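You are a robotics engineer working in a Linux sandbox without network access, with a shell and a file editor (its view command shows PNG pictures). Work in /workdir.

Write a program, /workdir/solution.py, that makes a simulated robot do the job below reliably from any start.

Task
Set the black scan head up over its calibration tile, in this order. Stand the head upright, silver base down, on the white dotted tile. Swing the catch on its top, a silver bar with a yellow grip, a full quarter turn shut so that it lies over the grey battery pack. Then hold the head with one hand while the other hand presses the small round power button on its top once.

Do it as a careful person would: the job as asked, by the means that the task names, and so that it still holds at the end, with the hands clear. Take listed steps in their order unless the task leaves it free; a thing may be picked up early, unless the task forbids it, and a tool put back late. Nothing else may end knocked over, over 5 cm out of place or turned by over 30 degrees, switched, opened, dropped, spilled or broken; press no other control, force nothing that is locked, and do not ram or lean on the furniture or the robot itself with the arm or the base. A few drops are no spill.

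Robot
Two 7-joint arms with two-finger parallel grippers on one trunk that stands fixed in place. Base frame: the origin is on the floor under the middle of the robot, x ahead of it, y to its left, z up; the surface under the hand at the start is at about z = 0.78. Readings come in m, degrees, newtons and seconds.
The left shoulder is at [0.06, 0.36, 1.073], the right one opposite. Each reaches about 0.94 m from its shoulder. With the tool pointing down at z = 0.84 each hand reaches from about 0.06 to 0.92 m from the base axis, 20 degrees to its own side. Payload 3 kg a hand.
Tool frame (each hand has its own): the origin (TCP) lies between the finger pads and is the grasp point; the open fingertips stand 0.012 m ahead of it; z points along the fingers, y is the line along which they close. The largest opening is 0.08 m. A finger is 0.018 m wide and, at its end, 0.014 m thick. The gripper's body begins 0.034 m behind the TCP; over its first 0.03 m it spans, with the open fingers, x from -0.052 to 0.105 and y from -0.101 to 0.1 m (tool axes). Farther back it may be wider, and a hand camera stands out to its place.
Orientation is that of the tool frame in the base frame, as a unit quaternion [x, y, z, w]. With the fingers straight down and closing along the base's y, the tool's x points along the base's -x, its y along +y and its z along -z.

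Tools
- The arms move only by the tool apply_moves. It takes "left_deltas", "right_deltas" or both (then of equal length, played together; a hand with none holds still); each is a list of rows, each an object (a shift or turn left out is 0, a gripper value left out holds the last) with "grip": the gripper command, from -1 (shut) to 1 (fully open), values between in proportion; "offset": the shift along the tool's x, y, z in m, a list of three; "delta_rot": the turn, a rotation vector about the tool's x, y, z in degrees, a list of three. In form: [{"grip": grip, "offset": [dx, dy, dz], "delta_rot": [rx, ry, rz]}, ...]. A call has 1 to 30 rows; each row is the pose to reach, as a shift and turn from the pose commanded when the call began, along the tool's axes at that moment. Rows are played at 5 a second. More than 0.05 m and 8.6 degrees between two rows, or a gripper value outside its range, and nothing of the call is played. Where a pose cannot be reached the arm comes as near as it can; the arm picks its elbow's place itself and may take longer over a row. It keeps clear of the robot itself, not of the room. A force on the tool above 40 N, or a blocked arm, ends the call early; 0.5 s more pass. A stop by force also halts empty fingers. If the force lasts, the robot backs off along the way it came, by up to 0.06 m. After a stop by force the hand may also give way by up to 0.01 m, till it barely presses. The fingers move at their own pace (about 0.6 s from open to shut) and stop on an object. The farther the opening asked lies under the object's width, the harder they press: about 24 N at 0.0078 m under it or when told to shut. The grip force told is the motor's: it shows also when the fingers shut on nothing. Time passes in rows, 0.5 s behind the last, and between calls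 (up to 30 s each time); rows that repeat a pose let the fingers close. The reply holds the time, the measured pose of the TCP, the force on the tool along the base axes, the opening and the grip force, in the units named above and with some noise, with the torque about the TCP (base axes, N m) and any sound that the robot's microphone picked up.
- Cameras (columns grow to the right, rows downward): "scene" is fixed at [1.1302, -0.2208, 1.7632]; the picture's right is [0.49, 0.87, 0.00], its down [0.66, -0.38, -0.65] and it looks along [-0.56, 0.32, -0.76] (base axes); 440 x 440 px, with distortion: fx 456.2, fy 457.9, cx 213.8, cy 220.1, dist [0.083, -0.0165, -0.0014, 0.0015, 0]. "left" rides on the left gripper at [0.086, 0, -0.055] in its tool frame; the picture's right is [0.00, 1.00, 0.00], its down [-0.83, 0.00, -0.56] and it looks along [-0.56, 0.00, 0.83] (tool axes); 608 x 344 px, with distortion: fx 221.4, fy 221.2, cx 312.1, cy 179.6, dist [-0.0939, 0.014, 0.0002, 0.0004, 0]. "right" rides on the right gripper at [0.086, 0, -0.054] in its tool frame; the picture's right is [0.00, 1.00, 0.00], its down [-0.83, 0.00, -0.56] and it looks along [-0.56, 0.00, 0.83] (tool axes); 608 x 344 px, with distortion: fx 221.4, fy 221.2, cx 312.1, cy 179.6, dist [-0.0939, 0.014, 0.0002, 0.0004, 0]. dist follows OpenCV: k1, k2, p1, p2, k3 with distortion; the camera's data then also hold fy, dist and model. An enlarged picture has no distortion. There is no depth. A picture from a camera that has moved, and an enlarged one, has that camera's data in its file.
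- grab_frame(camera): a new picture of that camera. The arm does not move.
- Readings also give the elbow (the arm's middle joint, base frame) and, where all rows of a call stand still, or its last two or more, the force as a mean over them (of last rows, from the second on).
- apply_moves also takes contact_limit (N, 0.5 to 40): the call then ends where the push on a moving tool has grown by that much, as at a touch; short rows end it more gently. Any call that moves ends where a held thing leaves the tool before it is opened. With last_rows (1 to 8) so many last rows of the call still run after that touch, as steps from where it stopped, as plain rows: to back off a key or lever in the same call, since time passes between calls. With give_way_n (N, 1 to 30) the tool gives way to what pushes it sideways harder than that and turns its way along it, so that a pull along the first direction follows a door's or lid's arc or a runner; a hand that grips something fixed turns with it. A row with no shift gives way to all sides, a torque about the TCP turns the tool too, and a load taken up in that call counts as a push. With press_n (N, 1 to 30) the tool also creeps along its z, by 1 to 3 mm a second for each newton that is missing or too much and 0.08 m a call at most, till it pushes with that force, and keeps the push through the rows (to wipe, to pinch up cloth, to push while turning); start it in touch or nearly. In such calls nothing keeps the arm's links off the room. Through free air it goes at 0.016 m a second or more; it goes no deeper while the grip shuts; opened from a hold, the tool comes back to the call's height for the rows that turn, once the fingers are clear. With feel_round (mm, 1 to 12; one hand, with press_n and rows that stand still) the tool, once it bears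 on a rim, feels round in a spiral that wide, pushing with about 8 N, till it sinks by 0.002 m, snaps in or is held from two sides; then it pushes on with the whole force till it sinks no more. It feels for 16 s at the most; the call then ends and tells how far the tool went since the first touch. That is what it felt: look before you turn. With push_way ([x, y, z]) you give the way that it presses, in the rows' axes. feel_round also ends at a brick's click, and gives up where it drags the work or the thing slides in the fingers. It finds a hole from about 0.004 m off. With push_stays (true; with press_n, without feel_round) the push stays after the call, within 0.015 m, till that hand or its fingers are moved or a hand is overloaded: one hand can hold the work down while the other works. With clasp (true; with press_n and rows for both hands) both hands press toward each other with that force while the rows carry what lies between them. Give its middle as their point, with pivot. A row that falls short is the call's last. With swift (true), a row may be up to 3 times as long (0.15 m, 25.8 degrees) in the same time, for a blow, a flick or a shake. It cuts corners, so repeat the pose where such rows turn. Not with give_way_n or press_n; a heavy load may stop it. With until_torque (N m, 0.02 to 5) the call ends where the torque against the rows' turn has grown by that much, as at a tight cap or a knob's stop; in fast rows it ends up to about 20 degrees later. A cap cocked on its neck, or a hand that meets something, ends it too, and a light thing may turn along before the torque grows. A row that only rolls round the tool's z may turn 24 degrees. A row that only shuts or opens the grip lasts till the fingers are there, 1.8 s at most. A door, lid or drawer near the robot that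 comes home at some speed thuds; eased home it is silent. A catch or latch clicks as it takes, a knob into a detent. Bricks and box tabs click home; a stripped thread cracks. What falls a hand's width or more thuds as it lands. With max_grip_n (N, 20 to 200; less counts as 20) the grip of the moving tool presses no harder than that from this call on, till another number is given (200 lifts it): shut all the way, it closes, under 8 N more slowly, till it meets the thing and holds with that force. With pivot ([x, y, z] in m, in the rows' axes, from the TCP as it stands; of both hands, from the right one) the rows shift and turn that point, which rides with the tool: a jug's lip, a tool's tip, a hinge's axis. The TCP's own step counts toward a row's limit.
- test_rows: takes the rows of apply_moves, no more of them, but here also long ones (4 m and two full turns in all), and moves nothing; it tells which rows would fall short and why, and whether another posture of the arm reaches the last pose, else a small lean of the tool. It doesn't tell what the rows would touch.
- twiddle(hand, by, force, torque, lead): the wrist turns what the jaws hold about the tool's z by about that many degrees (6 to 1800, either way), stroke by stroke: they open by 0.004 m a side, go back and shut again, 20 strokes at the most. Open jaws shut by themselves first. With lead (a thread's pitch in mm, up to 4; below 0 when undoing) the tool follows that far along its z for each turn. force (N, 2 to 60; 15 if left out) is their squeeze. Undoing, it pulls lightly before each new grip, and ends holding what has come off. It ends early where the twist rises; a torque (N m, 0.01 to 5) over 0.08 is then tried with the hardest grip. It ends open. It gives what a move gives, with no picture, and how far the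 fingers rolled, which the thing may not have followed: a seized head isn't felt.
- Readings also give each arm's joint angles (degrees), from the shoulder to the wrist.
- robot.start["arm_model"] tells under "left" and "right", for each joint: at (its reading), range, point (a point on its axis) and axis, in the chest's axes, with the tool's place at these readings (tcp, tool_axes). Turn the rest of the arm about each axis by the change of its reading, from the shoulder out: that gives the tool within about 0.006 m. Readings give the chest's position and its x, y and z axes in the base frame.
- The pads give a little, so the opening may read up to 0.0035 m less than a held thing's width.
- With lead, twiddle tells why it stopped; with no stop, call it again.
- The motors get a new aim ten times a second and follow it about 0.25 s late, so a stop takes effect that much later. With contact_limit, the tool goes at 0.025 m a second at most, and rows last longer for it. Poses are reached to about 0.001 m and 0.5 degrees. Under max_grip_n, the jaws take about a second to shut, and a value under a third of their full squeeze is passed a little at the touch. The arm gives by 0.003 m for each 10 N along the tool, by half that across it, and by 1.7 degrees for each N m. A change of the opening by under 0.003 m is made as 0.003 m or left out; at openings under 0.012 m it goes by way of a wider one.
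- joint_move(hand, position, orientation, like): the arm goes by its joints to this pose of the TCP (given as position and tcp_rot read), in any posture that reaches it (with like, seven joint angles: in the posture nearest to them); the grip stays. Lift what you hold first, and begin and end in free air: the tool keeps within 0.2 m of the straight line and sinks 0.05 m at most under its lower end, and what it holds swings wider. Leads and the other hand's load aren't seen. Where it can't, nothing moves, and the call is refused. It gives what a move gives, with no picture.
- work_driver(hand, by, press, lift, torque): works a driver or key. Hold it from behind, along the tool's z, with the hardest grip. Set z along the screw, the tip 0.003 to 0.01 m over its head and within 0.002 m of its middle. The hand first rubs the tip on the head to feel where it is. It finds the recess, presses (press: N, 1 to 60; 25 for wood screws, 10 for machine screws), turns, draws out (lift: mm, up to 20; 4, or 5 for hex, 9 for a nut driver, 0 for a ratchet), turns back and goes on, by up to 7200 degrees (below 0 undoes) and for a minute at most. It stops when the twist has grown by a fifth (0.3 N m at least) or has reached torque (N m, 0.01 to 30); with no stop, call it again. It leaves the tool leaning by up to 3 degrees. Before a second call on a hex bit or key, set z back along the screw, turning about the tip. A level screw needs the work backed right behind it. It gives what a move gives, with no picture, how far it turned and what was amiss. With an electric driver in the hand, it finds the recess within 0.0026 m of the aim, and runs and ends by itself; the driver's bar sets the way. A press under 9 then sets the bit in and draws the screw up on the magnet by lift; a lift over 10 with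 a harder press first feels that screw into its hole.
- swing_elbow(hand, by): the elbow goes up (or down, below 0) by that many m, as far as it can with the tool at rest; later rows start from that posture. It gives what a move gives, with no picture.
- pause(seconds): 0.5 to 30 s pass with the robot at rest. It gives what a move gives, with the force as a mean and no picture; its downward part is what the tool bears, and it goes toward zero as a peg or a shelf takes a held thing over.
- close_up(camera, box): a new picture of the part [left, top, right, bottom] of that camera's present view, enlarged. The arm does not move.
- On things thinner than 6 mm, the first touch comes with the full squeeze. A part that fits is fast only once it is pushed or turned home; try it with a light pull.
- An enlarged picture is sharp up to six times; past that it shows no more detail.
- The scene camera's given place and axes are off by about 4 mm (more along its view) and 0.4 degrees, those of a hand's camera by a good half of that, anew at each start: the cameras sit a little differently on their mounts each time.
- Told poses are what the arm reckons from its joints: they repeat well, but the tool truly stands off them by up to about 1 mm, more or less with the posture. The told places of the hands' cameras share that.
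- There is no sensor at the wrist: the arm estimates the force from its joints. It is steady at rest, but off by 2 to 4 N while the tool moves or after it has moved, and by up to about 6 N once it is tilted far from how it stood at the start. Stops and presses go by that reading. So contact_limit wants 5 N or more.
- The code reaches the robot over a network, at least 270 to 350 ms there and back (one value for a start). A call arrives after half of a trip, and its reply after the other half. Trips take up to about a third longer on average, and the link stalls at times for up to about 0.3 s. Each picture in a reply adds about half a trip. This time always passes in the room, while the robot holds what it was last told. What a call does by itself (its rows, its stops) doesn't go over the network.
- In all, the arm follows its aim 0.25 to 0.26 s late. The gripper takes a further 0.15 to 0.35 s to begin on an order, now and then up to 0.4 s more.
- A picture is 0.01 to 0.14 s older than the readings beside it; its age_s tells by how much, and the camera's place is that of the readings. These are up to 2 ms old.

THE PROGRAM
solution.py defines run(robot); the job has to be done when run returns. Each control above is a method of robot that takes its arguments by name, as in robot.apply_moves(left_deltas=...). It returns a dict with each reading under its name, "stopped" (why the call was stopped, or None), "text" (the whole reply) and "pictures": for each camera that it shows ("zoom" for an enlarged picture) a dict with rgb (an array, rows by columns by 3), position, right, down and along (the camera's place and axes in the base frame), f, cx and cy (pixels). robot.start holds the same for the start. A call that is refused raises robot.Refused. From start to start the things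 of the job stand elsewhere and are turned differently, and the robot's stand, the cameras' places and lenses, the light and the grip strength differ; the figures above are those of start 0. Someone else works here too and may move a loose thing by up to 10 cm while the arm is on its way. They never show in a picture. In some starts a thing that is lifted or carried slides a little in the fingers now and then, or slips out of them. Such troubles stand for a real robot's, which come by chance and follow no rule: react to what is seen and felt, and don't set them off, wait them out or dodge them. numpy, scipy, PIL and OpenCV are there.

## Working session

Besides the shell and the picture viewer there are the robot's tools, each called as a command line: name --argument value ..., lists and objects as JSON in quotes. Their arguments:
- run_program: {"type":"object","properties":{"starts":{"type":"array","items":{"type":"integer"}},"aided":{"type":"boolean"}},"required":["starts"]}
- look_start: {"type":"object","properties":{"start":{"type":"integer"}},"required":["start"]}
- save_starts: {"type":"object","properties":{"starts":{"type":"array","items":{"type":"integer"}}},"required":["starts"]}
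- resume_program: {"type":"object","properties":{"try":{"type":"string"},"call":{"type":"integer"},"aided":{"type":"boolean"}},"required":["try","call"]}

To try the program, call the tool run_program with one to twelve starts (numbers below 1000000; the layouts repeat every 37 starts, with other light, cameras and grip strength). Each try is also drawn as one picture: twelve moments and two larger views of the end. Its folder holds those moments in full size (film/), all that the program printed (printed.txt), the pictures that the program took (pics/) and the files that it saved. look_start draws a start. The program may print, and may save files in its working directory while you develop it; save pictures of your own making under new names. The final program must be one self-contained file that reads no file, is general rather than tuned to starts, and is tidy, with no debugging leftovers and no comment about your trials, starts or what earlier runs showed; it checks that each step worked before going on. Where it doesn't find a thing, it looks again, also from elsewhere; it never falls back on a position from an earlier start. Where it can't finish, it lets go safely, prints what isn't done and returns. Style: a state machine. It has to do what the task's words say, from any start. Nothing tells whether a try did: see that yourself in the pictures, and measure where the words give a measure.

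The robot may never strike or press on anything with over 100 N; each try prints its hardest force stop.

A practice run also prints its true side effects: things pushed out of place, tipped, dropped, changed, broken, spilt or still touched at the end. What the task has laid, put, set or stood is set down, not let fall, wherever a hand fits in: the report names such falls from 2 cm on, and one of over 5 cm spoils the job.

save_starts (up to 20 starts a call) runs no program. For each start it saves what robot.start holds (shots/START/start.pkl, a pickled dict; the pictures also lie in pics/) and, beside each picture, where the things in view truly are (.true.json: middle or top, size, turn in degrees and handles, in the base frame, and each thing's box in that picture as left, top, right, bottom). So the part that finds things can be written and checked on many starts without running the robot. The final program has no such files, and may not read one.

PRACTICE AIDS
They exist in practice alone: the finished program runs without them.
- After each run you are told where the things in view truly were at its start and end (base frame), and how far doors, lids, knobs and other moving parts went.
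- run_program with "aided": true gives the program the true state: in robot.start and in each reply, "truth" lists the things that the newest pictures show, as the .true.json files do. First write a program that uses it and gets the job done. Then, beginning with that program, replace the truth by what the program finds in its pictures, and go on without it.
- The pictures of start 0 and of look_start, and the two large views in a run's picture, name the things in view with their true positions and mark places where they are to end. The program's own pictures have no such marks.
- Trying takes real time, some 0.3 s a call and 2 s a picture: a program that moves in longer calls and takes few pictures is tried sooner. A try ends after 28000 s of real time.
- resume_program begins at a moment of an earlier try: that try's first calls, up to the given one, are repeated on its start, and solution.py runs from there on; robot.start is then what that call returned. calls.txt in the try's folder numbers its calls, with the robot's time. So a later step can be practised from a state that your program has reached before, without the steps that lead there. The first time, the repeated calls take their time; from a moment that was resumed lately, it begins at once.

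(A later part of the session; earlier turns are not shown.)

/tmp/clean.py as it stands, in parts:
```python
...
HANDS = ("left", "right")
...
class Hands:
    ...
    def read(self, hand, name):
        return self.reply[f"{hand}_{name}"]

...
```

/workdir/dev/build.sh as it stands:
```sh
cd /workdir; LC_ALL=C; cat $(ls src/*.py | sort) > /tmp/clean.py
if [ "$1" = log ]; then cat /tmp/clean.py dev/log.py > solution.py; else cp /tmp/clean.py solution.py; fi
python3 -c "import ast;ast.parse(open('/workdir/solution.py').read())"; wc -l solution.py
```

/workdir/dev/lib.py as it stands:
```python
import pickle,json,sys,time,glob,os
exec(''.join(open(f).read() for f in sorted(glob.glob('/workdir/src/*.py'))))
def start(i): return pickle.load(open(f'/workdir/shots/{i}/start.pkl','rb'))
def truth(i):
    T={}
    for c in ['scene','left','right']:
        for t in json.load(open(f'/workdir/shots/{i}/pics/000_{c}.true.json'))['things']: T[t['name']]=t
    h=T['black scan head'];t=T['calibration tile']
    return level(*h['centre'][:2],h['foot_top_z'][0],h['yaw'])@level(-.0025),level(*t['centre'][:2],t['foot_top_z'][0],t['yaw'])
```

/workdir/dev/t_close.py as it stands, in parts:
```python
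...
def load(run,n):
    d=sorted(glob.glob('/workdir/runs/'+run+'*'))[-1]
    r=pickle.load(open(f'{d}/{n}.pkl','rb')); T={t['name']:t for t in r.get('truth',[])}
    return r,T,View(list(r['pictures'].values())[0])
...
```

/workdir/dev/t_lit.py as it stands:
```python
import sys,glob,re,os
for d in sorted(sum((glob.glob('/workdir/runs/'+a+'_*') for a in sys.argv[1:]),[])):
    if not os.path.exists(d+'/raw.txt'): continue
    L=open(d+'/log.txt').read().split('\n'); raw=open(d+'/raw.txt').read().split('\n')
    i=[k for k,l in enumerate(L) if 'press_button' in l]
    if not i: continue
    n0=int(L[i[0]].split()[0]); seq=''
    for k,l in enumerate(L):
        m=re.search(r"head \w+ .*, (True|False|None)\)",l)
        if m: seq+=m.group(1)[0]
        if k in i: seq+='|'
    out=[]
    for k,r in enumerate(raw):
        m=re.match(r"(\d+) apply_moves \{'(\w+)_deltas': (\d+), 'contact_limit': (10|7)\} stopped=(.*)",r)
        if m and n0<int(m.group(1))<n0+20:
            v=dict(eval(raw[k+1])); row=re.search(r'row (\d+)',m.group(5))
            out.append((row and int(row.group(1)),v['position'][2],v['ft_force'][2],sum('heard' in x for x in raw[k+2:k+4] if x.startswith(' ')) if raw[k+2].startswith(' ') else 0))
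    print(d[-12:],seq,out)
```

run_program --starts '[320,321,322,323,324,325,326,328,329,330,331,332]'

```text
start 320: the program ran to its end; ended at 156 s after 84 calls; force stops 0; side effects: none; picture: runs/059_start320/film.png
truly, at the start (base frame, m): black scan head middle [0.545, 0.027, 0.868], turned -72.0 degrees; calibration tile middle [0.815, 0.161, 0.788], turned -89.0 degrees; pack catch lever middle [0.533, 0.022, 0.964], turned to 90.0 degrees (shut 0.0, open 90.0); scan head power button middle [0.578, -0.013, 0.923], slid to -0.0 (shut 0.0, open 0.002); battery pack middle [0.533, 0.064, 0.939], turned -72.0 degrees
truly, at the end (base frame, m): black scan head middle [0.794, 0.167, 0.884], turned 75.0 degrees; calibration tile middle [0.793, 0.162, 0.788], turned -90.0 degrees; pack catch lever middle [0.792, 0.157, 0.98], turned to 0.0 degrees (shut 0.0, open 90.0); scan head power button middle [0.788, 0.219, 0.939], slid to -0.0 (shut 0.0, open 0.002); battery pack middle [0.785, 0.13, 0.955], turned 75.0 degrees
truly, parts that move: pack catch lever turns from 0 (shut) to 90 (open) degrees: 90 at the start, -0 to 90 on the way, 0 at the end; scan head power button slides from 0 (shut) to 2 (open) mm: -0 at the start, -0 to 1.4 on the way, -0 at the end
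Done: the head stands on the tile
Done: the catch is shut
Done: the power button was pressed
Done: the tile is in its place

start 321: the program ran to its end; ended at 148 s after 84 calls; force stops 0; side effects: none; picture: runs/059_start321/film.png
truly, at the start (base frame, m): black scan head middle [0.723, -0.11, 0.868], turned -147.0 degrees; calibration tile middle [0.803, 0.168, 0.788], turned -88.0 degrees; pack catch lever middle [0.715, -0.1, 0.964], turned to 90.0 degrees (shut 0.0, open 90.0); scan head power button middle [0.693, -0.152, 0.923], slid to -0.0 (shut 0.0, open 0.002)
truly, at the end (base frame, m): black scan head middle [0.776, 0.161, 0.884], turned -102.0 degrees; calibration tile middle [0.777, 0.163, 0.788], turned -88.0 degrees; pack catch lever middle [0.778, 0.172, 0.98], turned to 0.0 degrees (shut 0.0, open 90.0); scan head power button middle [0.784, 0.11, 0.939], slid to -0.0 (shut 0.0, open 0.002); battery pack middle [0.784, 0.198, 0.955], turned -102.0 degrees
truly, parts that move: pack catch lever turns from 0 (shut) to 90 (open) degrees: 90 at the start, -0 to 90 on the way, 0 at the end; scan head power button slides from 0 (shut) to 2 (open) mm: -0 at the start, -0 to 1.3 on the way, -0 at the end
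Done: the head stands on the tile
Done: the catch is shut
Done: the power button was pressed
Done: the tile is in its place

start 322: the program ran to its end; ended at 250 s after 128 calls; force stops 0; side effects: none; picture: runs/059_start322/film.png
truly, at the start (base frame, m): black scan head middle [0.657, -0.037, 0.868], turned 159.0 degrees; calibration tile middle [0.882, 0.219, 0.788], turned 111.0 degrees; pack catch lever middle [0.66, -0.025, 0.964], turned to 90.0 degrees (shut 0.0, open 90.0); scan head power button middle [0.605, -0.038, 0.923], slid to -0.0 (shut 0.0, open 0.002); battery pack middle [0.693, -0.051, 0.939], turned 159.0 degrees
truly, at the end (base frame, m): black scan head middle [0.88, 0.223, 0.884], turned 121.0 degrees; calibration tile middle [0.883, 0.216, 0.788], turned 121.0 degrees; pack catch lever middle [0.886, 0.214, 0.98], turned to 0.0 degrees (shut 0.0, open 90.0); scan head power button middle [0.839, 0.255, 0.939], slid to -0.0 (shut 0.0, open 0.002); battery pack middle [0.899, 0.19, 0.955], turned 121.0 degrees
truly, parts that move: pack catch lever turns from 0 (shut) to 90 (open) degrees: 90 at the start, -0 to 90 on the way, 0 at the end; scan head power button slides from 0 (shut) to 2 (open) mm: -0 at the start, -0 to 1.5 on the way, -0 at the end
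Done: the head stands on the tile
Done: the catch is shut
Done: the power button was pressed
Done: the tile is in its place

start 323: the program ran to its end; ended at 153 s after 85 calls; force stops 0; side effects: none; picture: runs/059_start323/film.png
truly, at the start (base frame, m): black scan head middle [0.791, -0.151, 0.868], turned 44.0 degrees; calibration tile middle [0.767, 0.209, 0.788], turned 168.0 degrees; pack catch lever middle [0.801, -0.159, 0.964], turned to 90.0 degrees (shut 0.0, open 90.0); scan head power button middle [0.813, -0.104, 0.923], slid to -0.0 (shut 0.0, open 0.002)
truly, at the end (base frame, m): black scan head middle [0.77, 0.211, 0.884], turned 80.0 degrees; calibration tile middle [0.767, 0.209, 0.788], turned 168.0 degrees; pack catch lever middle [0.768, 0.201, 0.98], turned to 0.0 degrees (shut 0.0, open 90.0); scan head power button middle [0.76, 0.262, 0.939], slid to -0.0 (shut 0.0, open 0.002); battery pack middle [0.763, 0.174, 0.955], turned 80.0 degrees
truly, parts that move: pack catch lever turns from 0 (shut) to 90 (open) degrees: 90 at the start, -0 to 90 on the way, 0 at the end; scan head power button slides from 0 (shut) to 2 (open) mm: -0 at the start, -0 to 1.5 on the way, -0 at the end; near clamp arm turns from 0 (shut) to 55 (open) degrees: -0.3 at the start, -0.3 to -0.3 on the way, -0.3 at the end
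Done: the head stands on the tile
Done: the catch is shut
Done: the power button was pressed
Done: the tile is in its place

start 324: the program ran to its end; ended at 149 s after 80 calls; force stops 0; side effects: none; picture: runs/059_start324/film.png
truly, at the start (base frame, m): black scan head middle [0.577, -0.022, 0.868], turned 134.0 degrees; calibration tile middle [0.783, 0.185, 0.788], turned -156.0 degrees; pack catch lever middle [0.585, -0.012, 0.964], turned to 90.0 degrees (shut 0.0, open 90.0); scan head power button middle [0.53, 0.0, 0.923], slid to -0.0 (shut 0.0, open 0.002); battery pack middle [0.603, -0.049, 0.939], turned 134.0 degrees
truly, at the end (base frame, m): black scan head middle [0.761, 0.176, 0.884], turned -94.0 degrees; calibration tile middle [0.758, 0.176, 0.788], turned -155.0 degrees; pack catch lever middle [0.762, 0.187, 0.98], turned to 0.0 degrees (shut 0.0, open 90.0); scan head power button middle [0.777, 0.127, 0.939], slid to -0.0 (shut 0.0, open 0.002); battery pack middle [0.764, 0.214, 0.955], turned -94.0 degrees
truly, parts that move: pack catch lever turns from 0 (shut) to 90 (open) degrees: 90 at the start, -0 to 90 on the way, 0 at the end; scan head power button slides from 0 (shut) to 2 (open) mm: -0 at the start, -0 to 1.5 on the way, -0 at the end
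Done: the head stands on the tile
Done: the catch is shut
Done: the power button was pressed
Done: the tile is in its place

start 325: the program ran to its end; ended at 274 s after 151 calls; force stops 0; side effects: none; picture: runs/059_start325/film.png
truly, at the start (base frame, m): black scan head middle [0.383, -0.115, 0.868], turned -142.0 degrees; calibration tile middle [0.921, 0.211, 0.788], turned 48.0 degrees; pack catch lever middle [0.374, -0.106, 0.964], turned to 90.0 degrees (shut 0.0, open 90.0); scan head power button middle [0.357, -0.16, 0.923], slid to -0.0 (shut 0.0, open 0.002); battery pack middle [0.413, -0.092, 0.939], turned -142.0 degrees; wire brush middle [0.506, -0.371, 0.8], turned 139.0 degrees; marker pen middle [0.601, -0.318, 0.789], turned 147.0 degrees
truly, at the end (base frame, m): black scan head middle [0.875, 0.294, 0.884], turned -59.0 degrees; calibration tile middle [0.877, 0.299, 0.788], turned 30.0 degrees; pack catch lever middle [0.87, 0.304, 0.98], turned to 0.0 degrees (shut 0.0, open 90.0); scan head power button middle [0.916, 0.263, 0.939], slid to -0.0 (shut 0.0, open 0.002); battery pack middle [0.856, 0.327, 0.955], turned -59.0 degrees
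truly, parts that move: pack catch lever turns from 0 (shut) to 90 (open) degrees: 90 at the start, -0 to 90 on the way, 0 at the end; scan head power button slides from 0 (shut) to 2 (open) mm: -0 at the start, -0 to 1.5 on the way, -0 at the end; hatch down button slides from 0 (shut) to 4 (open) mm: -0 at the start, -0 to -0 on the way, -0 at the end; reset button slides from 0 (shut) to 4 (open) mm: -0 at the start, -0 to -0 on the way, -0 at the end; emergency stop button slides from 0 (shut) to 8 (open) mm: 0 at the start, 0 to 0 on the way, 0 at the end
drag_tile: the fingers did not meet the tile
Done: the head stands on the tile
Done: the catch is shut
Done: the power button was pressed
Done: the tile is in its place

start 326: the program ran to its end; ended at 197 s after 107 calls; force stops 0; side effects: none; picture: runs/059_start326/film.png
truly, at the start (base frame, m): black scan head middle [0.689, -0.082, 0.868], turned -50.0 degrees; calibration tile middle [0.839, 0.296, 0.788], turned 49.0 degrees; pack catch lever middle [0.681, -0.091, 0.964], turned to 90.0 degrees (shut 0.0, open 90.0); scan head power button middle [0.735, -0.107, 0.923], slid to -0.0 (shut 0.0, open 0.002)
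truly, at the end (base frame, m): black scan head middle [0.841, 0.293, 0.884], turned -51.0 degrees; calibration tile middle [0.84, 0.294, 0.788], turned 38.0 degrees; pack catch lever middle [0.834, 0.302, 0.98], turned to 0.0 degrees (shut 0.0, open 90.0); scan head power button middle [0.886, 0.267, 0.939], slid to -0.0 (shut 0.0, open 0.002); battery pack middle [0.817, 0.323, 0.955], turned -51.0 degrees
truly, parts that move: pack catch lever turns from 0 (shut) to 90 (open) degrees: 90 at the start, -0 to 90 on the way, 0 at the end; scan head power button slides from 0 (shut) to 2 (open) mm: -0 at the start, -0 to 1.5 on the way, -0 at the end
Done: the head stands on the tile
Done: the catch is shut
Done: the power button was pressed
Done: the tile is in its place

start 328: the program ran to its end; ended at 231 s after 135 calls; force stops 0; side effects: none; picture: runs/059_start328/film.png
truly, at the start (base frame, m): black scan head middle [0.523, -0.023, 0.868], turned -51.0 degrees; calibration tile middle [0.94, 0.18, 0.788], turned 147.0 degrees; pack catch lever middle [0.515, -0.033, 0.964], turned to 90.0 degrees (shut 0.0, open 90.0); scan head power button middle [0.569, -0.049, 0.923], slid to -0.0 (shut 0.0, open 0.002); battery pack middle [0.499, 0.006, 0.939], turned -51.0 degrees; wire brush middle [0.576, -0.301, 0.8], turned 139.0 degrees
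truly, at the end (base frame, m): black scan head middle [0.935, 0.18, 0.884], turned -105.0 degrees; calibration tile middle [0.938, 0.183, 0.788], turned 163.0 degrees; pack catch lever middle [0.938, 0.19, 0.98], turned to 0.0 degrees (shut 0.0, open 90.0); scan head power button middle [0.941, 0.128, 0.939], slid to -0.0 (shut 0.0, open 0.002); battery pack middle [0.945, 0.216, 0.955], turned -105.0 degrees
truly, parts that move: pack catch lever turns from 0 (shut) to 90 (open) degrees: 90 at the start, -0 to 90 on the way, 0 at the end; scan head power button slides from 0 (shut) to 2 (open) mm: -0 at the start, -0 to 1.5 on the way, -0 at the end; reset button slides from 0 (shut) to 4 (open) mm: -0 at the start, -0 to -0 on the way, -0 at the end; emergency stop button slides from 0 (shut) to 8 (open) mm: 0 at the start, 0 to 0 on the way, 0 at the end; hatch down button slides from 0 (shut) to 4 (open) mm: -0 at the start, -0 to -0 on the way, -0 at the end
Done: the head stands on the tile
Done: the catch is shut
Done: the power button was pressed
Done: the tile is in its place

start 329: the program ran to its end; ended at 253 s after 152 calls; force stops 0; side effects: none; picture: runs/059_start329/film.png
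truly, at the start (base frame, m): black scan head middle [0.754, -0.086, 0.868], turned -151.0 degrees; calibration tile middle [0.85, 0.065, 0.788], turned 54.0 degrees; pack catch lever middle [0.747, -0.076, 0.964], turned to 90.0 degrees (shut 0.0, open 90.0); scan head power button middle [0.721, -0.126, 0.923], slid to -0.0 (shut 0.0, open 0.002)
truly, at the end (base frame, m): black scan head middle [0.852, 0.065, 0.884], turned -114.0 degrees; calibration tile middle [0.85, 0.066, 0.788], turned 64.0 degrees; pack catch lever middle [0.856, 0.075, 0.98], turned to 0.0 degrees (shut 0.0, open 90.0); scan head power button middle [0.849, 0.013, 0.939], slid to -0.0 (shut 0.0, open 0.002); battery pack middle [0.867, 0.1, 0.955], turned -116.0 degrees
truly, parts that move: pack catch lever turns from 0 (shut) to 90 (open) degrees: 90 at the start, -0 to 90 on the way, 0 at the end; scan head power button slides from 0 (shut) to 2 (open) mm: -0 at the start, -0 to 1.5 on the way, -0 at the end; emergency stop button slides from 0 (shut) to 8 (open) mm: 0 at the start, 0 to 0 on the way, 0 at the end
carry_head: the head is not in the fingers
recover: the right arm was stopped: stopped (left hand): the held thing left the tool; the commanded pose is now the measured one
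carry_head: the left hand was stopped: stopped in row 8 (left hand): the held thing left the tool; the commanded pose is now the measured one
Done: the head stands on the tile
Done: the catch is shut
Done: the power button was pressed
Done: the tile is in its place

start 330: the program ran to its end; ended at 124 s after 66 calls; force stops 0; side effects: none; picture: runs/059_start330/film.png
truly, at the start (base frame, m): black scan head middle [0.524, -0.005, 0.868], turned 71.0 degrees; calibration tile middle [0.791, 0.134, 0.788], turned -43.0 degrees; pack catch lever middle [0.536, -0.007, 0.964], turned to 90.0 degrees (shut 0.0, open 90.0); scan head power button middle [0.521, 0.047, 0.923], slid to -0.0 (shut 0.0, open 0.002); battery pack middle [0.511, -0.041, 0.939], turned 71.0 degrees
truly, at the end (base frame, m): black scan head middle [0.787, 0.134, 0.884], turned 92.0 degrees; calibration tile middle [0.79, 0.134, 0.788], turned -43.0 degrees; pack catch lever middle [0.788, 0.123, 0.98], turned to -0.0 degrees (shut 0.0, open 90.0); scan head power button middle [0.767, 0.182, 0.939], slid to -0.0 (shut 0.0, open 0.002); battery pack middle [0.789, 0.096, 0.955], turned 92.0 degrees
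truly, parts that move: pack catch lever turns from 0 (shut) to 90 (open) degrees: 90 at the start, -0 to 90 on the way, -0 at the end; scan head power button slides from 0 (shut) to 2 (open) mm: -0 at the start, -0 to 1.5 on the way, -0 at the end; emergency stop button slides from 0 (shut) to 8 (open) mm: 0 at the start, 0 to 0 on the way, 0 at the end
Done: the head stands on the tile
Done: the catch is shut
Done: the power button was pressed
Done: the tile is in its place

start 331: the program ran to its end; ended at 118 s after 64 calls; force stops 0; side effects: none; picture: runs/059_start331/film.png
truly, at the start (base frame, m): black scan head middle [0.464, -0.069, 0.868], turned -55.0 degrees; calibration tile middle [0.646, -0.014, 0.788], turned -98.0 degrees; pack catch lever middle [0.455, -0.077, 0.964], turned to 90.0 degrees (shut 0.0, open 90.0); scan head power button middle [0.507, -0.097, 0.923], slid to -0.0 (shut 0.0, open 0.002); battery pack middle [0.442, -0.037, 0.939], turned -55.0 degrees
truly, at the end (base frame, m): black scan head middle [0.647, -0.017, 0.884], turned -79.0 degrees; calibration tile middle [0.646, -0.014, 0.788], turned -98.0 degrees; pack catch lever middle [0.645, -0.006, 0.98], turned to 0.0 degrees (shut 0.0, open 90.0); scan head power button middle [0.675, -0.061, 0.939], slid to -0.0 (shut 0.0, open 0.002); battery pack middle [0.64, 0.021, 0.955], turned -79.0 degrees
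truly, parts that move: pack catch lever turns from 0 (shut) to 90 (open) degrees: 90 at the start, -0 to 90 on the way, 0 at the end; scan head power button slides from 0 (shut) to 2 (open) mm: -0 at the start, -0 to 1.5 on the way, -0 at the end
Done: the head stands on the tile
Done: the catch is shut
Done: the power button was pressed
Done: the tile is in its place

start 332: the program ran to its end; ended at 197 s after 103 calls; force stops 0; side effects: none; picture: runs/059_start332/film.png
truly, at the start (base frame, m): black scan head middle [0.6, 0.034, 0.868], turned 18.0 degrees; calibration tile middle [0.848, -0.112, 0.788], turned -152.0 degrees; pack catch lever middle [0.605, 0.022, 0.964], turned to 90.0 degrees (shut 0.0, open 90.0); scan head power button middle [0.64, 0.067, 0.923], slid to -0.0 (shut 0.0, open 0.002); battery pack middle [0.564, 0.022, 0.939], turned 18.0 degrees
truly, at the end (base frame, m): black scan head middle [0.847, -0.11, 0.884], turned 105.0 degrees; calibration tile middle [0.848, -0.111, 0.788], turned -167.0 degrees; pack catch lever middle [0.85, -0.12, 0.98], turned to 0.0 degrees (shut 0.0, open 90.0); scan head power button middle [0.816, -0.068, 0.939], slid to -0.0 (shut 0.0, open 0.002); battery pack middle [0.857, -0.146, 0.955], turned 105.0 degrees; wire brush middle [0.647, -0.371, 0.8], turned 139.0 degrees; marker pen middle [0.742, -0.318, 0.789], turned 147.0 degrees
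truly, parts that move: pack catch lever turns from 0 (shut) to 90 (open) degrees: 90 at the start, -0 to 90 on the way, 0 at the end; scan head power button slides from 0 (shut) to 2 (open) mm: -0 at the start, -0 to 1.5 on the way, -0 at the end
Done: the head stands on the tile
Done: the catch is shut
Done: the power button was pressed
Done: the tile is in its place
```

```bash
cd /workdir; cat runs/059_start325/log.txt; echo; cat runs/059_start329/log.txt; python3 dev/t_lit.py 059
```

```text
0 survey  t=0 real 0
1   tile left ('d0.79', array([0.924, 0.213, 0.78 ]))
2   tile right ('d0.83', array([0.92 , 0.211, 0.78 ]))
3   head left ('d0.61', array([ 0.386, -0.116,  0.78 ]), 'tilt 0', 84.0, True) False
3 carry_head ('left', 1.0) t=0 real 11
8   head left ('d0.33', array([ 0.384, -0.114,  0.78 ]), 'tilt 0', 86.0, True) False
10   head left ('d0.27', array([ 0.384, -0.115,  0.78 ]), 'tilt 0', 88.0, True) False
15   held True [  9.9   0.3 129.9] tilt 1.5 False 34.7
17   held True [  9.8  -0.2 129.4] tilt 1.3 False 34.8
21   held True [ 9.700e+00 -1.000e-01  1.297e+02] tilt 1.0 False 34.9
26   head left ('d0.33', array([ 0.447, -0.175,  0.78 ]), 'tilt 0', 90.0, True) False
27 drag_tile ('left', 1.0) t=49 real 76
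33   tile left ('d0.33', array([0.919, 0.21 , 0.78 ]))
35   tile left ('d0.19', array([0.919, 0.211, 0.78 ]))
37   TROUBLE the fingers did not meet the tile
37 recover  t=66 real 97
42 survey  t=77 real 112
46   tile left ('d0.49', array([0.876, 0.3  , 0.78 ]))
47   tile right ('d1.15', array([0.878, 0.301, 0.78 ]))
47 drag_tile ('left', 1.0) t=77 real 125
53   tile left ('d0.33', array([0.878, 0.3  , 0.78 ]))
55   tile left ('d0.19', array([0.878, 0.301, 0.78 ]))
67   tile left ('d0.32', array([0.659, 0.194, 0.78 ]))
68 carry_head ('left', 1.0) t=119 real 181
73   head left ('d0.33', array([ 0.447, -0.175,  0.78 ]), 'tilt 0', 90.0, True) False
75   head left ('d0.27', array([ 0.447, -0.175,  0.78 ]), 'tilt 0', 90.0, True) False
80   held True [ 1.080e+01 -1.000e-01  1.287e+02] tilt 1.3 False 34.7
83   tile left None
86   tile right None
88   tile scene ('d1.42', array([0.656, 0.205, 0.78 ]))
89   held True [ 10.3   0.  128.6] tilt 2.0 False 34.3
91   held True [ 10.9  -0.  128.6] tilt 1.9 False 34.6
95   held True [ 11.1   0.3 128.8] tilt 1.4 False 34.9
100   head left ('d0.33', array([0.657, 0.192, 0.796]), 'tilt 0', 90.0, True) False
101 shut_catch  t=176 real 264
105   head left ('d0.37', array([0.658, 0.193, 0.796]), 'tilt 0', 88.0, True) False
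112   head left ('d0.37', array([0.658, 0.189, 0.796]), 'tilt 0', 0.0, True) False
113 press_button  t=200 real 286
117   head left ('d0.34', array([0.658, 0.191, 0.796]), 'tilt 0', 0.0, True) False
119   head left ('d0.28', array([0.658, 0.19 , 0.796]), 'tilt 0', 0.0, None) False
133   head left ('d0.34', array([0.657, 0.19 , 0.796]), 'tilt 0', 0.0, False) False
134 push_tile  t=241 real 324
141 survey  t=266 real 340
146   tile left None
148   tile right None
150   tile scene None
151   head left ('d0.48', array([0.877, 0.297, 0.796]), 'tilt 0', 0.0, False) False
151 recover  t=266 real 352

0 survey  t=0 real 0
1   tile left ('d0.73', array([0.85 , 0.063, 0.78 ]))
3   tile right None
4   head left ('d0.70', array([ 0.756, -0.088,  0.78 ]), 'tilt 0', 90.0, True) False
4 drag_tile ('left', 1.0) t=0 real 15
10   tile left ('d0.34', array([0.849, 0.066, 0.78 ]))
12   tile left ('d0.19', array([0.848, 0.065, 0.78 ]))
22   tile left ('d0.33', array([0.714, 0.13 , 0.78 ]))
23 carry_head ('left', 1.0) t=41 real 54
28   head left ('d0.33', array([ 0.755, -0.086,  0.78 ]), 'tilt 0', 90.0, True) False
30   head left ('d0.27', array([ 0.755, -0.086,  0.78 ]), 'tilt 0', 90.0, True) False
34   TROUBLE the head is not in the fingers
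34 recover  t=61 real 76
35   TROUBLE the right arm was stopped: stopped (left hand): the held thing left the tool; the commanded pose is now the measured one
35 recover  t=62 real 77
41 survey  t=75 real 93
45   tile left ('d0.51', array([0.713, 0.13 , 0.78 ]))
46   tile right ('d0.97', array([0.717, 0.133, 0.78 ]))
47   head left ('d0.49', array([ 0.748, -0.092,  0.78 ]), 'tilt 0', 90.0, True) False
47 carry_head ('left', 1.0) t=75 real 102
52   head left ('d0.33', array([ 0.748, -0.092,  0.78 ]), 'tilt 0', 90.0, True) False
54   head left ('d0.27', array([ 0.748, -0.092,  0.78 ]), 'tilt 0', 82.0, True) False
59   held True [  9.5   1.  128.5] tilt 0.8 False 37.0
61   tile left ('d0.31', array([0.714, 0.13 , 0.78 ]))
62   held True [  9.8   2.1 129.3] tilt 4.0 False 36.7
63   TROUBLE the left hand was stopped: stopped in row 8 (left hand): the held thing left the tool; the commanded pose is now the measured one
63 recover  t=104 real 137
69 survey  t=117 real 154
73   tile left ('d0.49', array([0.713, 0.13 , 0.78 ]))
74   tile right ('d0.97', array([0.717, 0.133, 0.78 ]))
76   head left ('d0.48', array([ 0.729, -0.03 ,  0.78 ]), 'tilt 0', 64.0, True) False
76 carry_head ('left', 1.0) t=117 real 164
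81   head left ('d0.33', array([ 0.729, -0.03 ,  0.78 ]), 'tilt 0', 58.0, True) False
83   head left ('d0.27', array([ 0.729, -0.03 ,  0.78 ]), 'tilt 0', 54.0, True) False
88   held True [  9.4   1.1 129.8] tilt 1.3 False 37.4
90   tile left ('d0.29', array([0.713, 0.13 , 0.78 ]))
91   held True [  9.2   1.  129.1] tilt 1.1 False 37.8
93   held True [  9.    1.  129.6] tilt 2.5 False 36.9
97   held True [  9.    1.2 129.7] tilt 2.0 False 36.7
102   head left ('d0.33', array([0.717, 0.13 , 0.796]), 'tilt 0', 60.0, True) False
103 shut_catch  t=166 real 224
107   head left ('d0.35', array([0.718, 0.129, 0.796]), 'tilt 0', 62.0, True) False
114   head left ('d0.35', array([0.717, 0.129, 0.796]), 'tilt 0', 0.0, True) False
115 press_button  t=186 real 243
119   head left ('d0.34', array([0.717, 0.129, 0.796]), 'tilt 0', 0.0, True) False
121   head left ('d0.27', array([0.717, 0.129, 0.796]), 'tilt 0', 0.0, True) False
135   head left ('d0.34', array([0.717, 0.129, 0.796]), 'tilt 0', 0.0, False) False
136 push_tile  t=227 real 278
142 survey  t=246 real 290
147   tile left None
149   tile right None
151   tile scene None
152   head left ('d0.49', array([0.855, 0.064, 0.796]), 'tilt 0', 0.0, False) False
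152 recover  t=246 real 302
059_start320 NTTTTT|TNF [(16, 0.9532, 4.9, 1)]
059_start321 TTTTTT|TTF [(16, 0.9537, 1.3, 1)]
059_start322 TTTTTTTTT|TNFF [(16, 0.9524, 4.4, 1)]
059_start323 TTNTTTTTT|TNF [(16, 0.9537, 1.2, 1)]
059_start324 TTTTTT|TNF [(None, 0.9514, 6.7, 1)]
059_start325 TTTTTTTTT|TNFF [(None, 0.9532, 8.7, 1)]
059_start326 NTTTTT|TTFF [(16, 0.9525, -0.4, 1)]
059_start328 NTTTTTTTT|TTFF [(16, 0.9524, 2.9, 1)]
059_start329 TTTTTTTTTTTT|TTFF [(16, 0.9527, 5.0, 1)]
059_start330 TTTTTT|TNF [(16, 0.9543, 0.5, 1)]
059_start331 TTTTTT|TNF [(16, 0.9528, 2.3, 1)]
059_start332 TTTTTT|TTFF [(16, 0.9536, 1.0, 1)]
```

View /workdir/runs/059_start329/film.png

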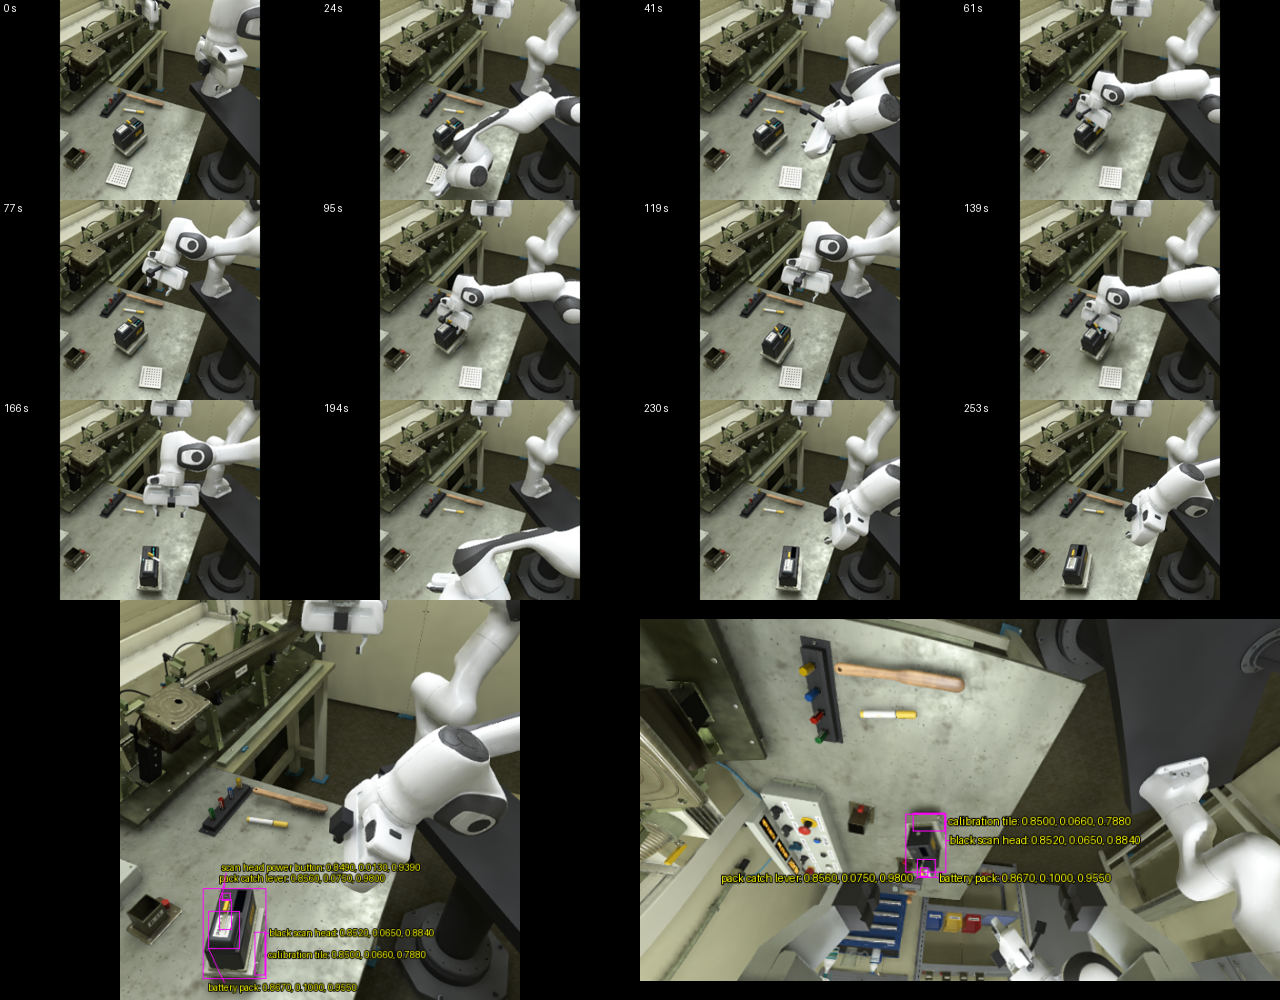

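```bash
cd /workdir; cat dev/fault.py dev/faults.sh; cat > dev/t_lean0.py <<'E'
exec(open('dev/lib.py').read())
n=0
for f in sorted(glob.glob('runs/*/p*.pkl')):
    r=pickle.load(open(f,'rb'))
    T={t['name']:t for t in r.get('truth',[])}
    h=T.get('black scan head')
    if h and h['tilt']>5:
        held=any(abs(r.get(x+'_opening',0)-.072)<.005 for x in HANDS)
        if not held:
            print(f,list(r['pictures']),h['tilt'],np.round(h['centre'],3),[k for k in T if k in('battery pack','pack catch lever','scan head power button')]); n+=1
            last=T
print(n); print(json.dumps(last,indent=0)[:2500])
E
python3 dev/t_lean0.py | tail -n 260 | cut -c1-170 | awk '{printf "%s ", $0; if (NR%1==0) print ""}' | grep -v '^[-0-9. ,]*$' | head -150
```

```text
# ---- fault injection (dev only)
FAULTS={}
_run=run
_Job=Job
class Job(_Job):
    def __init__(s,robot):
        _Job.__init__(s,robot); s.fired=False
        x=int(round(robot.T['black scan head']['centre'][0]*1000)); y=int(round(robot.T['black scan head']['centre'][1]*1000))
        s.fault=FAULTS.get((x,y),('none',)); print('FAULT',s.fault)
        play=s.hands.play
        def play2(hand,steps,grip=None,**k):
            if s.fault[0] in('drop','slide') and not s.fired and s.carrier:
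                for i,p in enumerate(steps):
                    if abs((inverse(s.tile)@p@inverse(s.grip))[:2,3]).max()<s.fault[1]+.008:
                        s.fired=True; D=inverse(p@inverse(s.grip))@s.tile; print('drop; tile bearing in head frame',round(bearing(D[:3,3])))
                        if i>3 and play(hand,steps[:i-3]): return True
                        part=(steps+steps[-1:]*4)[max(i-3,0):i+4]; rows=s.hands.rows(hand,part)
                        for r,g in zip(rows[-4:],(1,1,BODY_SQUEEZE,BODY_SQUEEZE)): r['grip']=g
                        s.hands.reply=s.robot.apply_moves(**{hand+'_deltas':rows}); s.hands.aim[hand]=s.hands.pose(hand)
                        s.hands.grip(hand,BODY_SQUEEZE); s.robot.grab_frame(camera=hand); s.robot.grab_frame(camera='scene'); h=s.robot.T['black scan head']
                        print('after',s.hands.read(hand,'opening'),s.hands.read(hand,'grip_force'),'tilt',h['tilt'],(placed(inverse(s.tile),h['centre'])*1e3).round())
                        if s.fault[0]=='slide' and s.hands.holds_body(hand): return play(hand,steps[i+4:] or steps[-1:],grip,**k)
                        raise Trouble('injected drop')
            return play(hand,steps,grip,**k)
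        s.hands.play=play2
    def survey(s):
        r=_Job.survey(s); f=s.fault
        if not s.fired and f[0]=='head': s.fired=True; s.head=moved(s.head,[f[1],f[2],0])@level(yaw=f[3])
        if not s.fired and f[0]=='tile': s.fired=True; s.tile=s.home=moved(s.tile,[f[1],f[2],0])@level(yaw=f[3])
        return r
    def review(s,way):
        r=_Job.review(s,way); f=s.fault
        if not s.fired and s.on_tile() and (f[0]=='placed' or f[0]=='shut' and s.latched):
            s.fired=True; D=moved(s.tile,[f[1],f[2],0])@level(yaw=f[3])@inverse(s.tile); s.head=D@s.head; s.tile=D@s.tile; s.home=D@s.home
        return r
# usage: sh dev/faults.sh "{start: fault,...}"
cd /workdir; sh dev/build.sh log; cat dev/fault.py >> solution.py
python3 - "$1" >> solution.py <<'P'
import sys,json
for st,f in eval(sys.argv[1]).items():
    T={t['name']:t for c in ('scene','left','right') for t in json.load(open(f'/workdir/shots/{st%37}/pics/000_{c}.true.json'))['things']}
    c=T['black scan head']['centre']; print('FAULTS[(%d,%d)]=%r'%(round(c[0]*1000),round(c[1]*1000),f))
P
tail -n 12 solution.py | grep FAULTS
runs/058_start19/p183.pkl ['left'] 11 [0.724 0.045 0.892] ['pack catch lever', 'scan head power button', 'battery pack'] 
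runs/058_start8/p028.pkl ['left'] 14 [0.718 0.193 0.881] ['pack catch lever', 'scan head power button', 'battery pack'] 
runs/058_start8/p029.pkl ['scene'] 14 [0.719 0.193 0.881] ['pack catch lever', 'scan head power button', 'battery pack'] 
runs/058_start8/p031.pkl ['left'] 14 [0.719 0.193 0.881] ['pack catch lever', 'scan head power button', 'battery pack'] 
runs/058_start8/p039.pkl ['left'] 16 [0.715 0.197 0.878] ['pack catch lever', 'scan head power button', 'battery pack'] 
runs/058_start8/p040.pkl ['right'] 16 [0.715 0.197 0.878] ['pack catch lever', 'scan head power button', 'battery pack'] 
runs/058_start8/p041.pkl ['scene'] 16 [0.715 0.197 0.878] ['pack catch lever', 'scan head power button', 'battery pack'] 
runs/058_start8/p042.pkl ['zoom'] 16 [0.715 0.197 0.878] ['pack catch lever', 'scan head power button', 'battery pack'] 
runs/058_start8/p043.pkl ['zoom'] 16 [0.715 0.197 0.878] ['pack catch lever', 'scan head power button', 'battery pack'] 
runs/058_start8/p044.pkl ['zoom'] 16 [0.715 0.197 0.878] ['pack catch lever', 'scan head power button', 'battery pack'] 
runs/058_start8/p045.pkl ['zoom'] 16 [0.715 0.197 0.878] ['pack catch lever', 'scan head power button', 'battery pack'] 
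runs/058_start8/p046.pkl ['zoom'] 16 [0.715 0.197 0.878] ['pack catch lever', 'scan head power button', 'battery pack'] 
runs/058_start8/p047.pkl ['zoom'] 16 [0.715 0.197 0.878] ['pack catch lever', 'scan head power button', 'battery pack'] 
runs/058_start8/p048.pkl ['zoom'] 16 [0.715 0.197 0.878] ['pack catch lever', 'scan head power button', 'battery pack'] 
runs/058_start8/p049.pkl ['zoom'] 16 [0.715 0.197 0.878] ['pack catch lever', 'scan head power button', 'battery pack'] 
runs/058_start8/p050.pkl ['zoom'] 16 [0.715 0.197 0.878] ['pack catch lever', 'scan head power button', 'battery pack'] 
runs/058_start8/p051.pkl ['zoom'] 16 [0.715 0.197 0.878] ['pack catch lever', 'scan head power button', 'battery pack'] 
runs/058_start8/p052.pkl ['zoom'] 16 [0.715 0.197 0.878] ['pack catch lever', 'scan head power button', 'battery pack'] 
runs/058_start8/p053.pkl ['zoom'] 16 [0.715 0.197 0.878] ['pack catch lever', 'scan head power button', 'battery pack'] 
runs/058_start8/p054.pkl ['zoom'] 16 [0.715 0.197 0.878] ['pack catch lever', 'scan head power button', 'battery pack'] 
runs/058_start8/p055.pkl ['zoom'] 16 [0.715 0.197 0.878] ['pack catch lever', 'scan head power button', 'battery pack'] 
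runs/058_start8/p056.pkl ['zoom'] 16 [0.715 0.197 0.878] ['pack catch lever', 'scan head power button', 'battery pack'] 
runs/058_start8/p057.pkl ['zoom'] 16 [0.715 0.197 0.878] ['pack catch lever', 'scan head power button', 'battery pack'] 
runs/058_start8/p060.pkl ['left'] 16 [0.715 0.197 0.878] ['pack catch lever', 'scan head power button', 'battery pack'] 
runs/058_start8/p061.pkl ['right'] 16 [0.715 0.197 0.878] ['pack catch lever', 'scan head power button', 'battery pack'] 
runs/058_start8/p062.pkl ['scene'] 16 [0.715 0.197 0.878] ['pack catch lever', 'scan head power button', 'battery pack'] 
runs/058_start8/p063.pkl ['zoom'] 16 [0.715 0.197 0.878] ['pack catch lever', 'scan head power button', 'battery pack'] 
runs/058_start8/p064.pkl ['zoom'] 16 [0.715 0.197 0.878] ['pack catch lever', 'scan head power button', 'battery pack'] 
runs/058_start8/p065.pkl ['zoom'] 16 [0.715 0.197 0.878] ['pack catch lever', 'scan head power button', 'battery pack'] 
runs/058_start8/p066.pkl ['zoom'] 16 [0.715 0.197 0.878] ['pack catch lever', 'scan head power button', 'battery pack'] 
runs/058_start8/p067.pkl ['zoom'] 16 [0.715 0.197 0.878] ['pack catch lever', 'scan head power button', 'battery pack'] 
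runs/058_start8/p068.pkl ['zoom'] 16 [0.715 0.197 0.878] ['pack catch lever', 'scan head power button', 'battery pack'] 
runs/058_start8/p069.pkl ['zoom'] 16 [0.715 0.197 0.878] ['pack catch lever', 'scan head power button', 'battery pack'] 
runs/058_start8/p070.pkl ['zoom'] 16 [0.715 0.197 0.878] ['pack catch lever', 'scan head power button', 'battery pack'] 
runs/058_start8/p071.pkl ['zoom'] 16 [0.715 0.197 0.878] ['pack catch lever', 'scan head power button', 'battery pack'] 
runs/058_start8/p072.pkl ['zoom'] 16 [0.715 0.197 0.878] ['pack catch lever', 'scan head power button', 'battery pack'] 
runs/058_start8/p073.pkl ['zoom'] 16 [0.715 0.197 0.878] ['pack catch lever', 'scan head power button', 'battery pack'] 
runs/058_start8/p074.pkl ['zoom'] 16 [0.715 0.197 0.878] ['pack catch lever', 'scan head power button', 'battery pack'] 
runs/058_start8/p075.pkl ['zoom'] 16 [0.715 0.197 0.878] ['pack catch lever', 'scan head power button', 'battery pack'] 
runs/058_start8/p076.pkl ['zoom'] 16 [0.715 0.197 0.878] ['pack catch lever', 'scan head power button', 'battery pack'] 
runs/058_start8/p079.pkl ['left'] 16 [0.715 0.197 0.878] ['pack catch lever', 'scan head power button', 'battery pack'] 
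runs/058_start8/p080.pkl ['right'] 16 [0.715 0.197 0.878] ['pack catch lever', 'scan head power button', 'battery pack'] 
runs/058_start8/p081.pkl ['scene'] 16 [0.715 0.197 0.878] ['pack catch lever', 'scan head power button', 'battery pack'] 
runs/058_start8/p082.pkl ['zoom'] 16 [0.715 0.197 0.878] ['pack catch lever', 'scan head power button', 'battery pack'] 
runs/058_start8/p083.pkl ['zoom'] 16 [0.715 0.197 0.878] ['pack catch lever', 'scan head power button', 'battery pack'] 
runs/058_start8/p084.pkl ['zoom'] 16 [0.715 0.197 0.878] ['pack catch lever', 'scan head power button', 'battery pack'] 
runs/058_start8/p085.pkl ['zoom'] 16 [0.715 0.197 0.878] ['pack catch lever', 'scan head power button', 'battery pack'] 
runs/058_start8/p086.pkl ['zoom'] 16 [0.715 0.197 0.878] ['pack catch lever', 'scan head power button', 'battery pack'] 
runs/058_start8/p087.pkl ['zoom'] 16 [0.715 0.197 0.878] ['pack catch lever', 'scan head power button', 'battery pack'] 
runs/058_start8/p088.pkl ['zoom'] 16 [0.715 0.197 0.878] ['pack catch lever', 'scan head power button', 'battery pack'] 
runs/058_start8/p089.pkl ['zoom'] 16 [0.715 0.197 0.878] ['pack catch lever', 'scan head power button', 'battery pack'] 
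runs/058_start8/p090.pkl ['zoom'] 16 [0.715 0.197 0.878] ['pack catch lever', 'scan head power button', 'battery pack'] 
runs/058_start8/p091.pkl ['zoom'] 16 [0.715 0.197 0.878] ['pack catch lever', 'scan head power button', 'battery pack'] 
runs/058_start8/p092.pkl ['zoom'] 16 [0.715 0.197 0.878] ['pack catch lever', 'scan head power button', 'battery pack'] 
runs/058_start8/p093.pkl ['zoom'] 16 [0.715 0.197 0.878] ['pack catch lever', 'scan head power button', 'battery pack'] 
runs/058_start8/p094.pkl ['zoom'] 16 [0.715 0.197 0.878] ['pack catch lever', 'scan head power button', 'battery pack'] 
runs/058_start8/p095.pkl ['zoom'] 16 [0.715 0.197 0.878] ['pack catch lever', 'scan head power button', 'battery pack'] 
runs/058_start8/p096.pkl ['zoom'] 16 [0.715 0.197 0.878] ['pack catch lever', 'scan head power button', 'battery pack'] 
runs/058_start8/p097.pkl ['zoom'] 16 [0.715 0.197 0.878] ['pack catch lever', 'scan head power button', 'battery pack'] 
runs/058_start8/p100.pkl ['left'] 16 [0.715 0.197 0.878] ['pack catch lever', 'scan head power button'] 
runs/058_start8/p101.pkl ['right'] 16 [0.715 0.197 0.878] ['pack catch lever', 'scan head power button'] 
runs/058_start8/p102.pkl ['scene'] 16 [0.715 0.197 0.878] ['pack catch lever', 'scan head power button'] 
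runs/058_start8/p103.pkl ['zoom'] 16 [0.715 0.197 0.878] ['pack catch lever', 'scan head power button'] 
runs/058_start8/p104.pkl ['zoom'] 16 [0.715 0.197 0.878] ['pack catch lever', 'scan head power button'] 
runs/058_start8/p105.pkl ['zoom'] 16 [0.715 0.197 0.878] ['pack catch lever', 'scan head power button'] 
runs/058_start8/p106.pkl ['zoom'] 16 [0.715 0.197 0.878] ['pack catch lever', 'scan head power button'] 
runs/058_start8/p107.pkl ['zoom'] 16 [0.715 0.197 0.878] ['pack catch lever', 'scan head power button'] 
runs/058_start8/p108.pkl ['zoom'] 16 [0.715 0.197 0.878] ['pack catch lever', 'scan head power button'] 
runs/058_start8/p109.pkl ['zoom'] 16 [0.715 0.197 0.878] ['pack catch lever', 'scan head power button'] 
runs/058_start8/p110.pkl ['zoom'] 16 [0.715 0.197 0.878] ['pack catch lever', 'scan head power button'] 
runs/058_start8/p111.pkl ['zoom'] 16 [0.715 0.197 0.878] ['pack catch lever', 'scan head power button'] 
runs/058_start8/p114.pkl ['left'] 16 [0.715 0.197 0.878] ['pack catch lever', 'scan head power button'] 
runs/058_start8/p115.pkl ['right'] 16 [0.715 0.197 0.878] ['pack catch lever', 'scan head power button'] 
runs/058_start8/p116.pkl ['scene'] 16 [0.715 0.197 0.878] ['pack catch lever', 'scan head power button'] 
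runs/058_start8/p117.pkl ['zoom'] 16 [0.715 0.197 0.878] ['pack catch lever', 'scan head power button'] 
runs/058_start8/p118.pkl ['zoom'] 16 [0.715 0.197 0.878] ['pack catch lever', 'scan head power button'] 
runs/058_start8/p119.pkl ['zoom'] 16 [0.715 0.197 0.878] ['pack catch lever', 'scan head power button'] 
runs/058_start8/p120.pkl ['zoom'] 16 [0.715 0.197 0.878] ['pack catch lever', 'scan head power button'] 
runs/058_start8/p121.pkl ['zoom'] 16 [0.715 0.197 0.878] ['pack catch lever', 'scan head power button'] 
runs/058_start8/p122.pkl ['zoom'] 16 [0.715 0.197 0.878] ['pack catch lever', 'scan head power button'] 
runs/058_start8/p123.pkl ['zoom'] 16 [0.715 0.197 0.878] ['pack catch lever', 'scan head power button'] 
runs/058_start8/p124.pkl ['zoom'] 16 [0.715 0.197 0.878] ['pack catch lever', 'scan head power button'] 
runs/058_start8/p125.pkl ['zoom'] 16 [0.715 0.197 0.878] ['pack catch lever', 'scan head power button'] 
runs/058_start8/p126.pkl ['zoom'] 16 [0.715 0.197 0.878] ['pack catch lever', 'scan head power button'] 
runs/058_start8/p127.pkl ['zoom'] 16 [0.715 0.197 0.878] ['pack catch lever', 'scan head power button'] 
runs/058_start8/p128.pkl ['zoom'] 16 [0.715 0.197 0.878] ['pack catch lever', 'scan head power button'] 
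runs/058_start8/p133.pkl ['left'] 16 [0.715 0.197 0.878] ['pack catch lever', 'scan head power button', 'battery pack'] 
runs/058_start8/p140.pkl ['left'] 16 [0.715 0.197 0.878] ['pack catch lever', 'scan head power button', 'battery pack'] 
runs/058_start8/p142.pkl ['left'] 16 [0.715 0.197 0.878] ['pack catch lever', 'scan head power button', 'battery pack'] 
runs/058_start8/p147.pkl ['left'] 15 [0.714 0.199 0.891] ['pack catch lever', 'scan head power button', 'battery pack'] 
runs/058_start8/p149.pkl ['left'] 15 [0.714 0.196 0.897] ['pack catch lever', 'scan head power button', 'battery pack'] 
runs/058_start8/p150.pkl ['zoom'] 15 [0.714 0.196 0.897] ['pack catch lever', 'scan head power button', 'battery pack'] 
runs/058_start8/p151.pkl ['zoom'] 15 [0.714 0.196 0.897] ['pack catch lever', 'scan head power button', 'battery pack'] 
runs/058_start8/p152.pkl ['right'] 15 [0.714 0.196 0.897] ['pack catch lever', 'scan head power button', 'battery pack'] 
runs/058_start8/p153.pkl ['zoom'] 15 [0.714 0.196 0.897] ['pack catch lever', 'scan head power button', 'battery pack'] 
runs/058_start8/p154.pkl ['zoom'] 15 [0.714 0.196 0.897] ['pack catch lever', 'scan head power button', 'battery pack'] 
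runs/058_start8/p155.pkl ['scene'] 15 [0.714 0.196 0.897] ['pack catch lever', 'scan head power button', 'battery pack'] 
runs/058_start8/p156.pkl ['zoom'] 15 [0.714 0.196 0.897] ['pack catch lever', 'scan head power button', 'battery pack'] 
runs/058_start8/p157.pkl ['left'] 15 [0.714 0.196 0.897] ['pack catch lever', 'scan head power button', 'battery pack'] 
runs/058_start8/p159.pkl ['left'] 15 [0.758 0.254 0.899] ['pack catch lever', 'scan head power button', 'battery pack'] 
runs/058_start8/p163.pkl ['left'] 15 [0.758 0.254 0.894] ['pack catch lever', 'scan head power button', 'battery pack'] 
runs/058_start9/p025.pkl ['left'] 22 [0.639 0.044 0.88 ] ['pack catch lever', 'scan head power button', 'battery pack'] 
runs/058_start9/p026.pkl ['scene'] 22 [0.639 0.044 0.88 ] ['pack catch lever', 'scan head power button', 'battery pack'] 
runs/058_start9/p028.pkl ['left'] 22 [0.639 0.044 0.88 ] ['pack catch lever', 'scan head power button', 'battery pack'] 
runs/058_start9/p032.pkl ['left'] 21 [0.713 0.086 0.88 ] ['pack catch lever', 'scan head power button', 'battery pack'] 
{ 
"black scan head": { 
"name": "black scan head", 
"centre": [ 
], 
"size": [ 
], 
"yaw": 71.0, 
"tilt": 21, 
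"foot_top_z": [ 
] 
}, 
"calibration tile": { 
"name": "calibration tile", 
"centre": [ 
], 
"size": [ 
], 
"yaw": -101.0, 
"tilt": 0, 
"foot_top_z": [ 
] 
}, 
"pack catch lever": { 
"name": "pack catch lever", 
"centre": [ 
], 
"handles": [ 
[ 
] 
], 
"moves": "turns", 
"axis": [ 
], 
"pivot": [ 
], 
"now": 90.0, 
"shut_open": [ 
] 
}, 
"scan head power button": { 
"name": "scan head power button", 
"centre": [ 
], 
"handles": [ 
```

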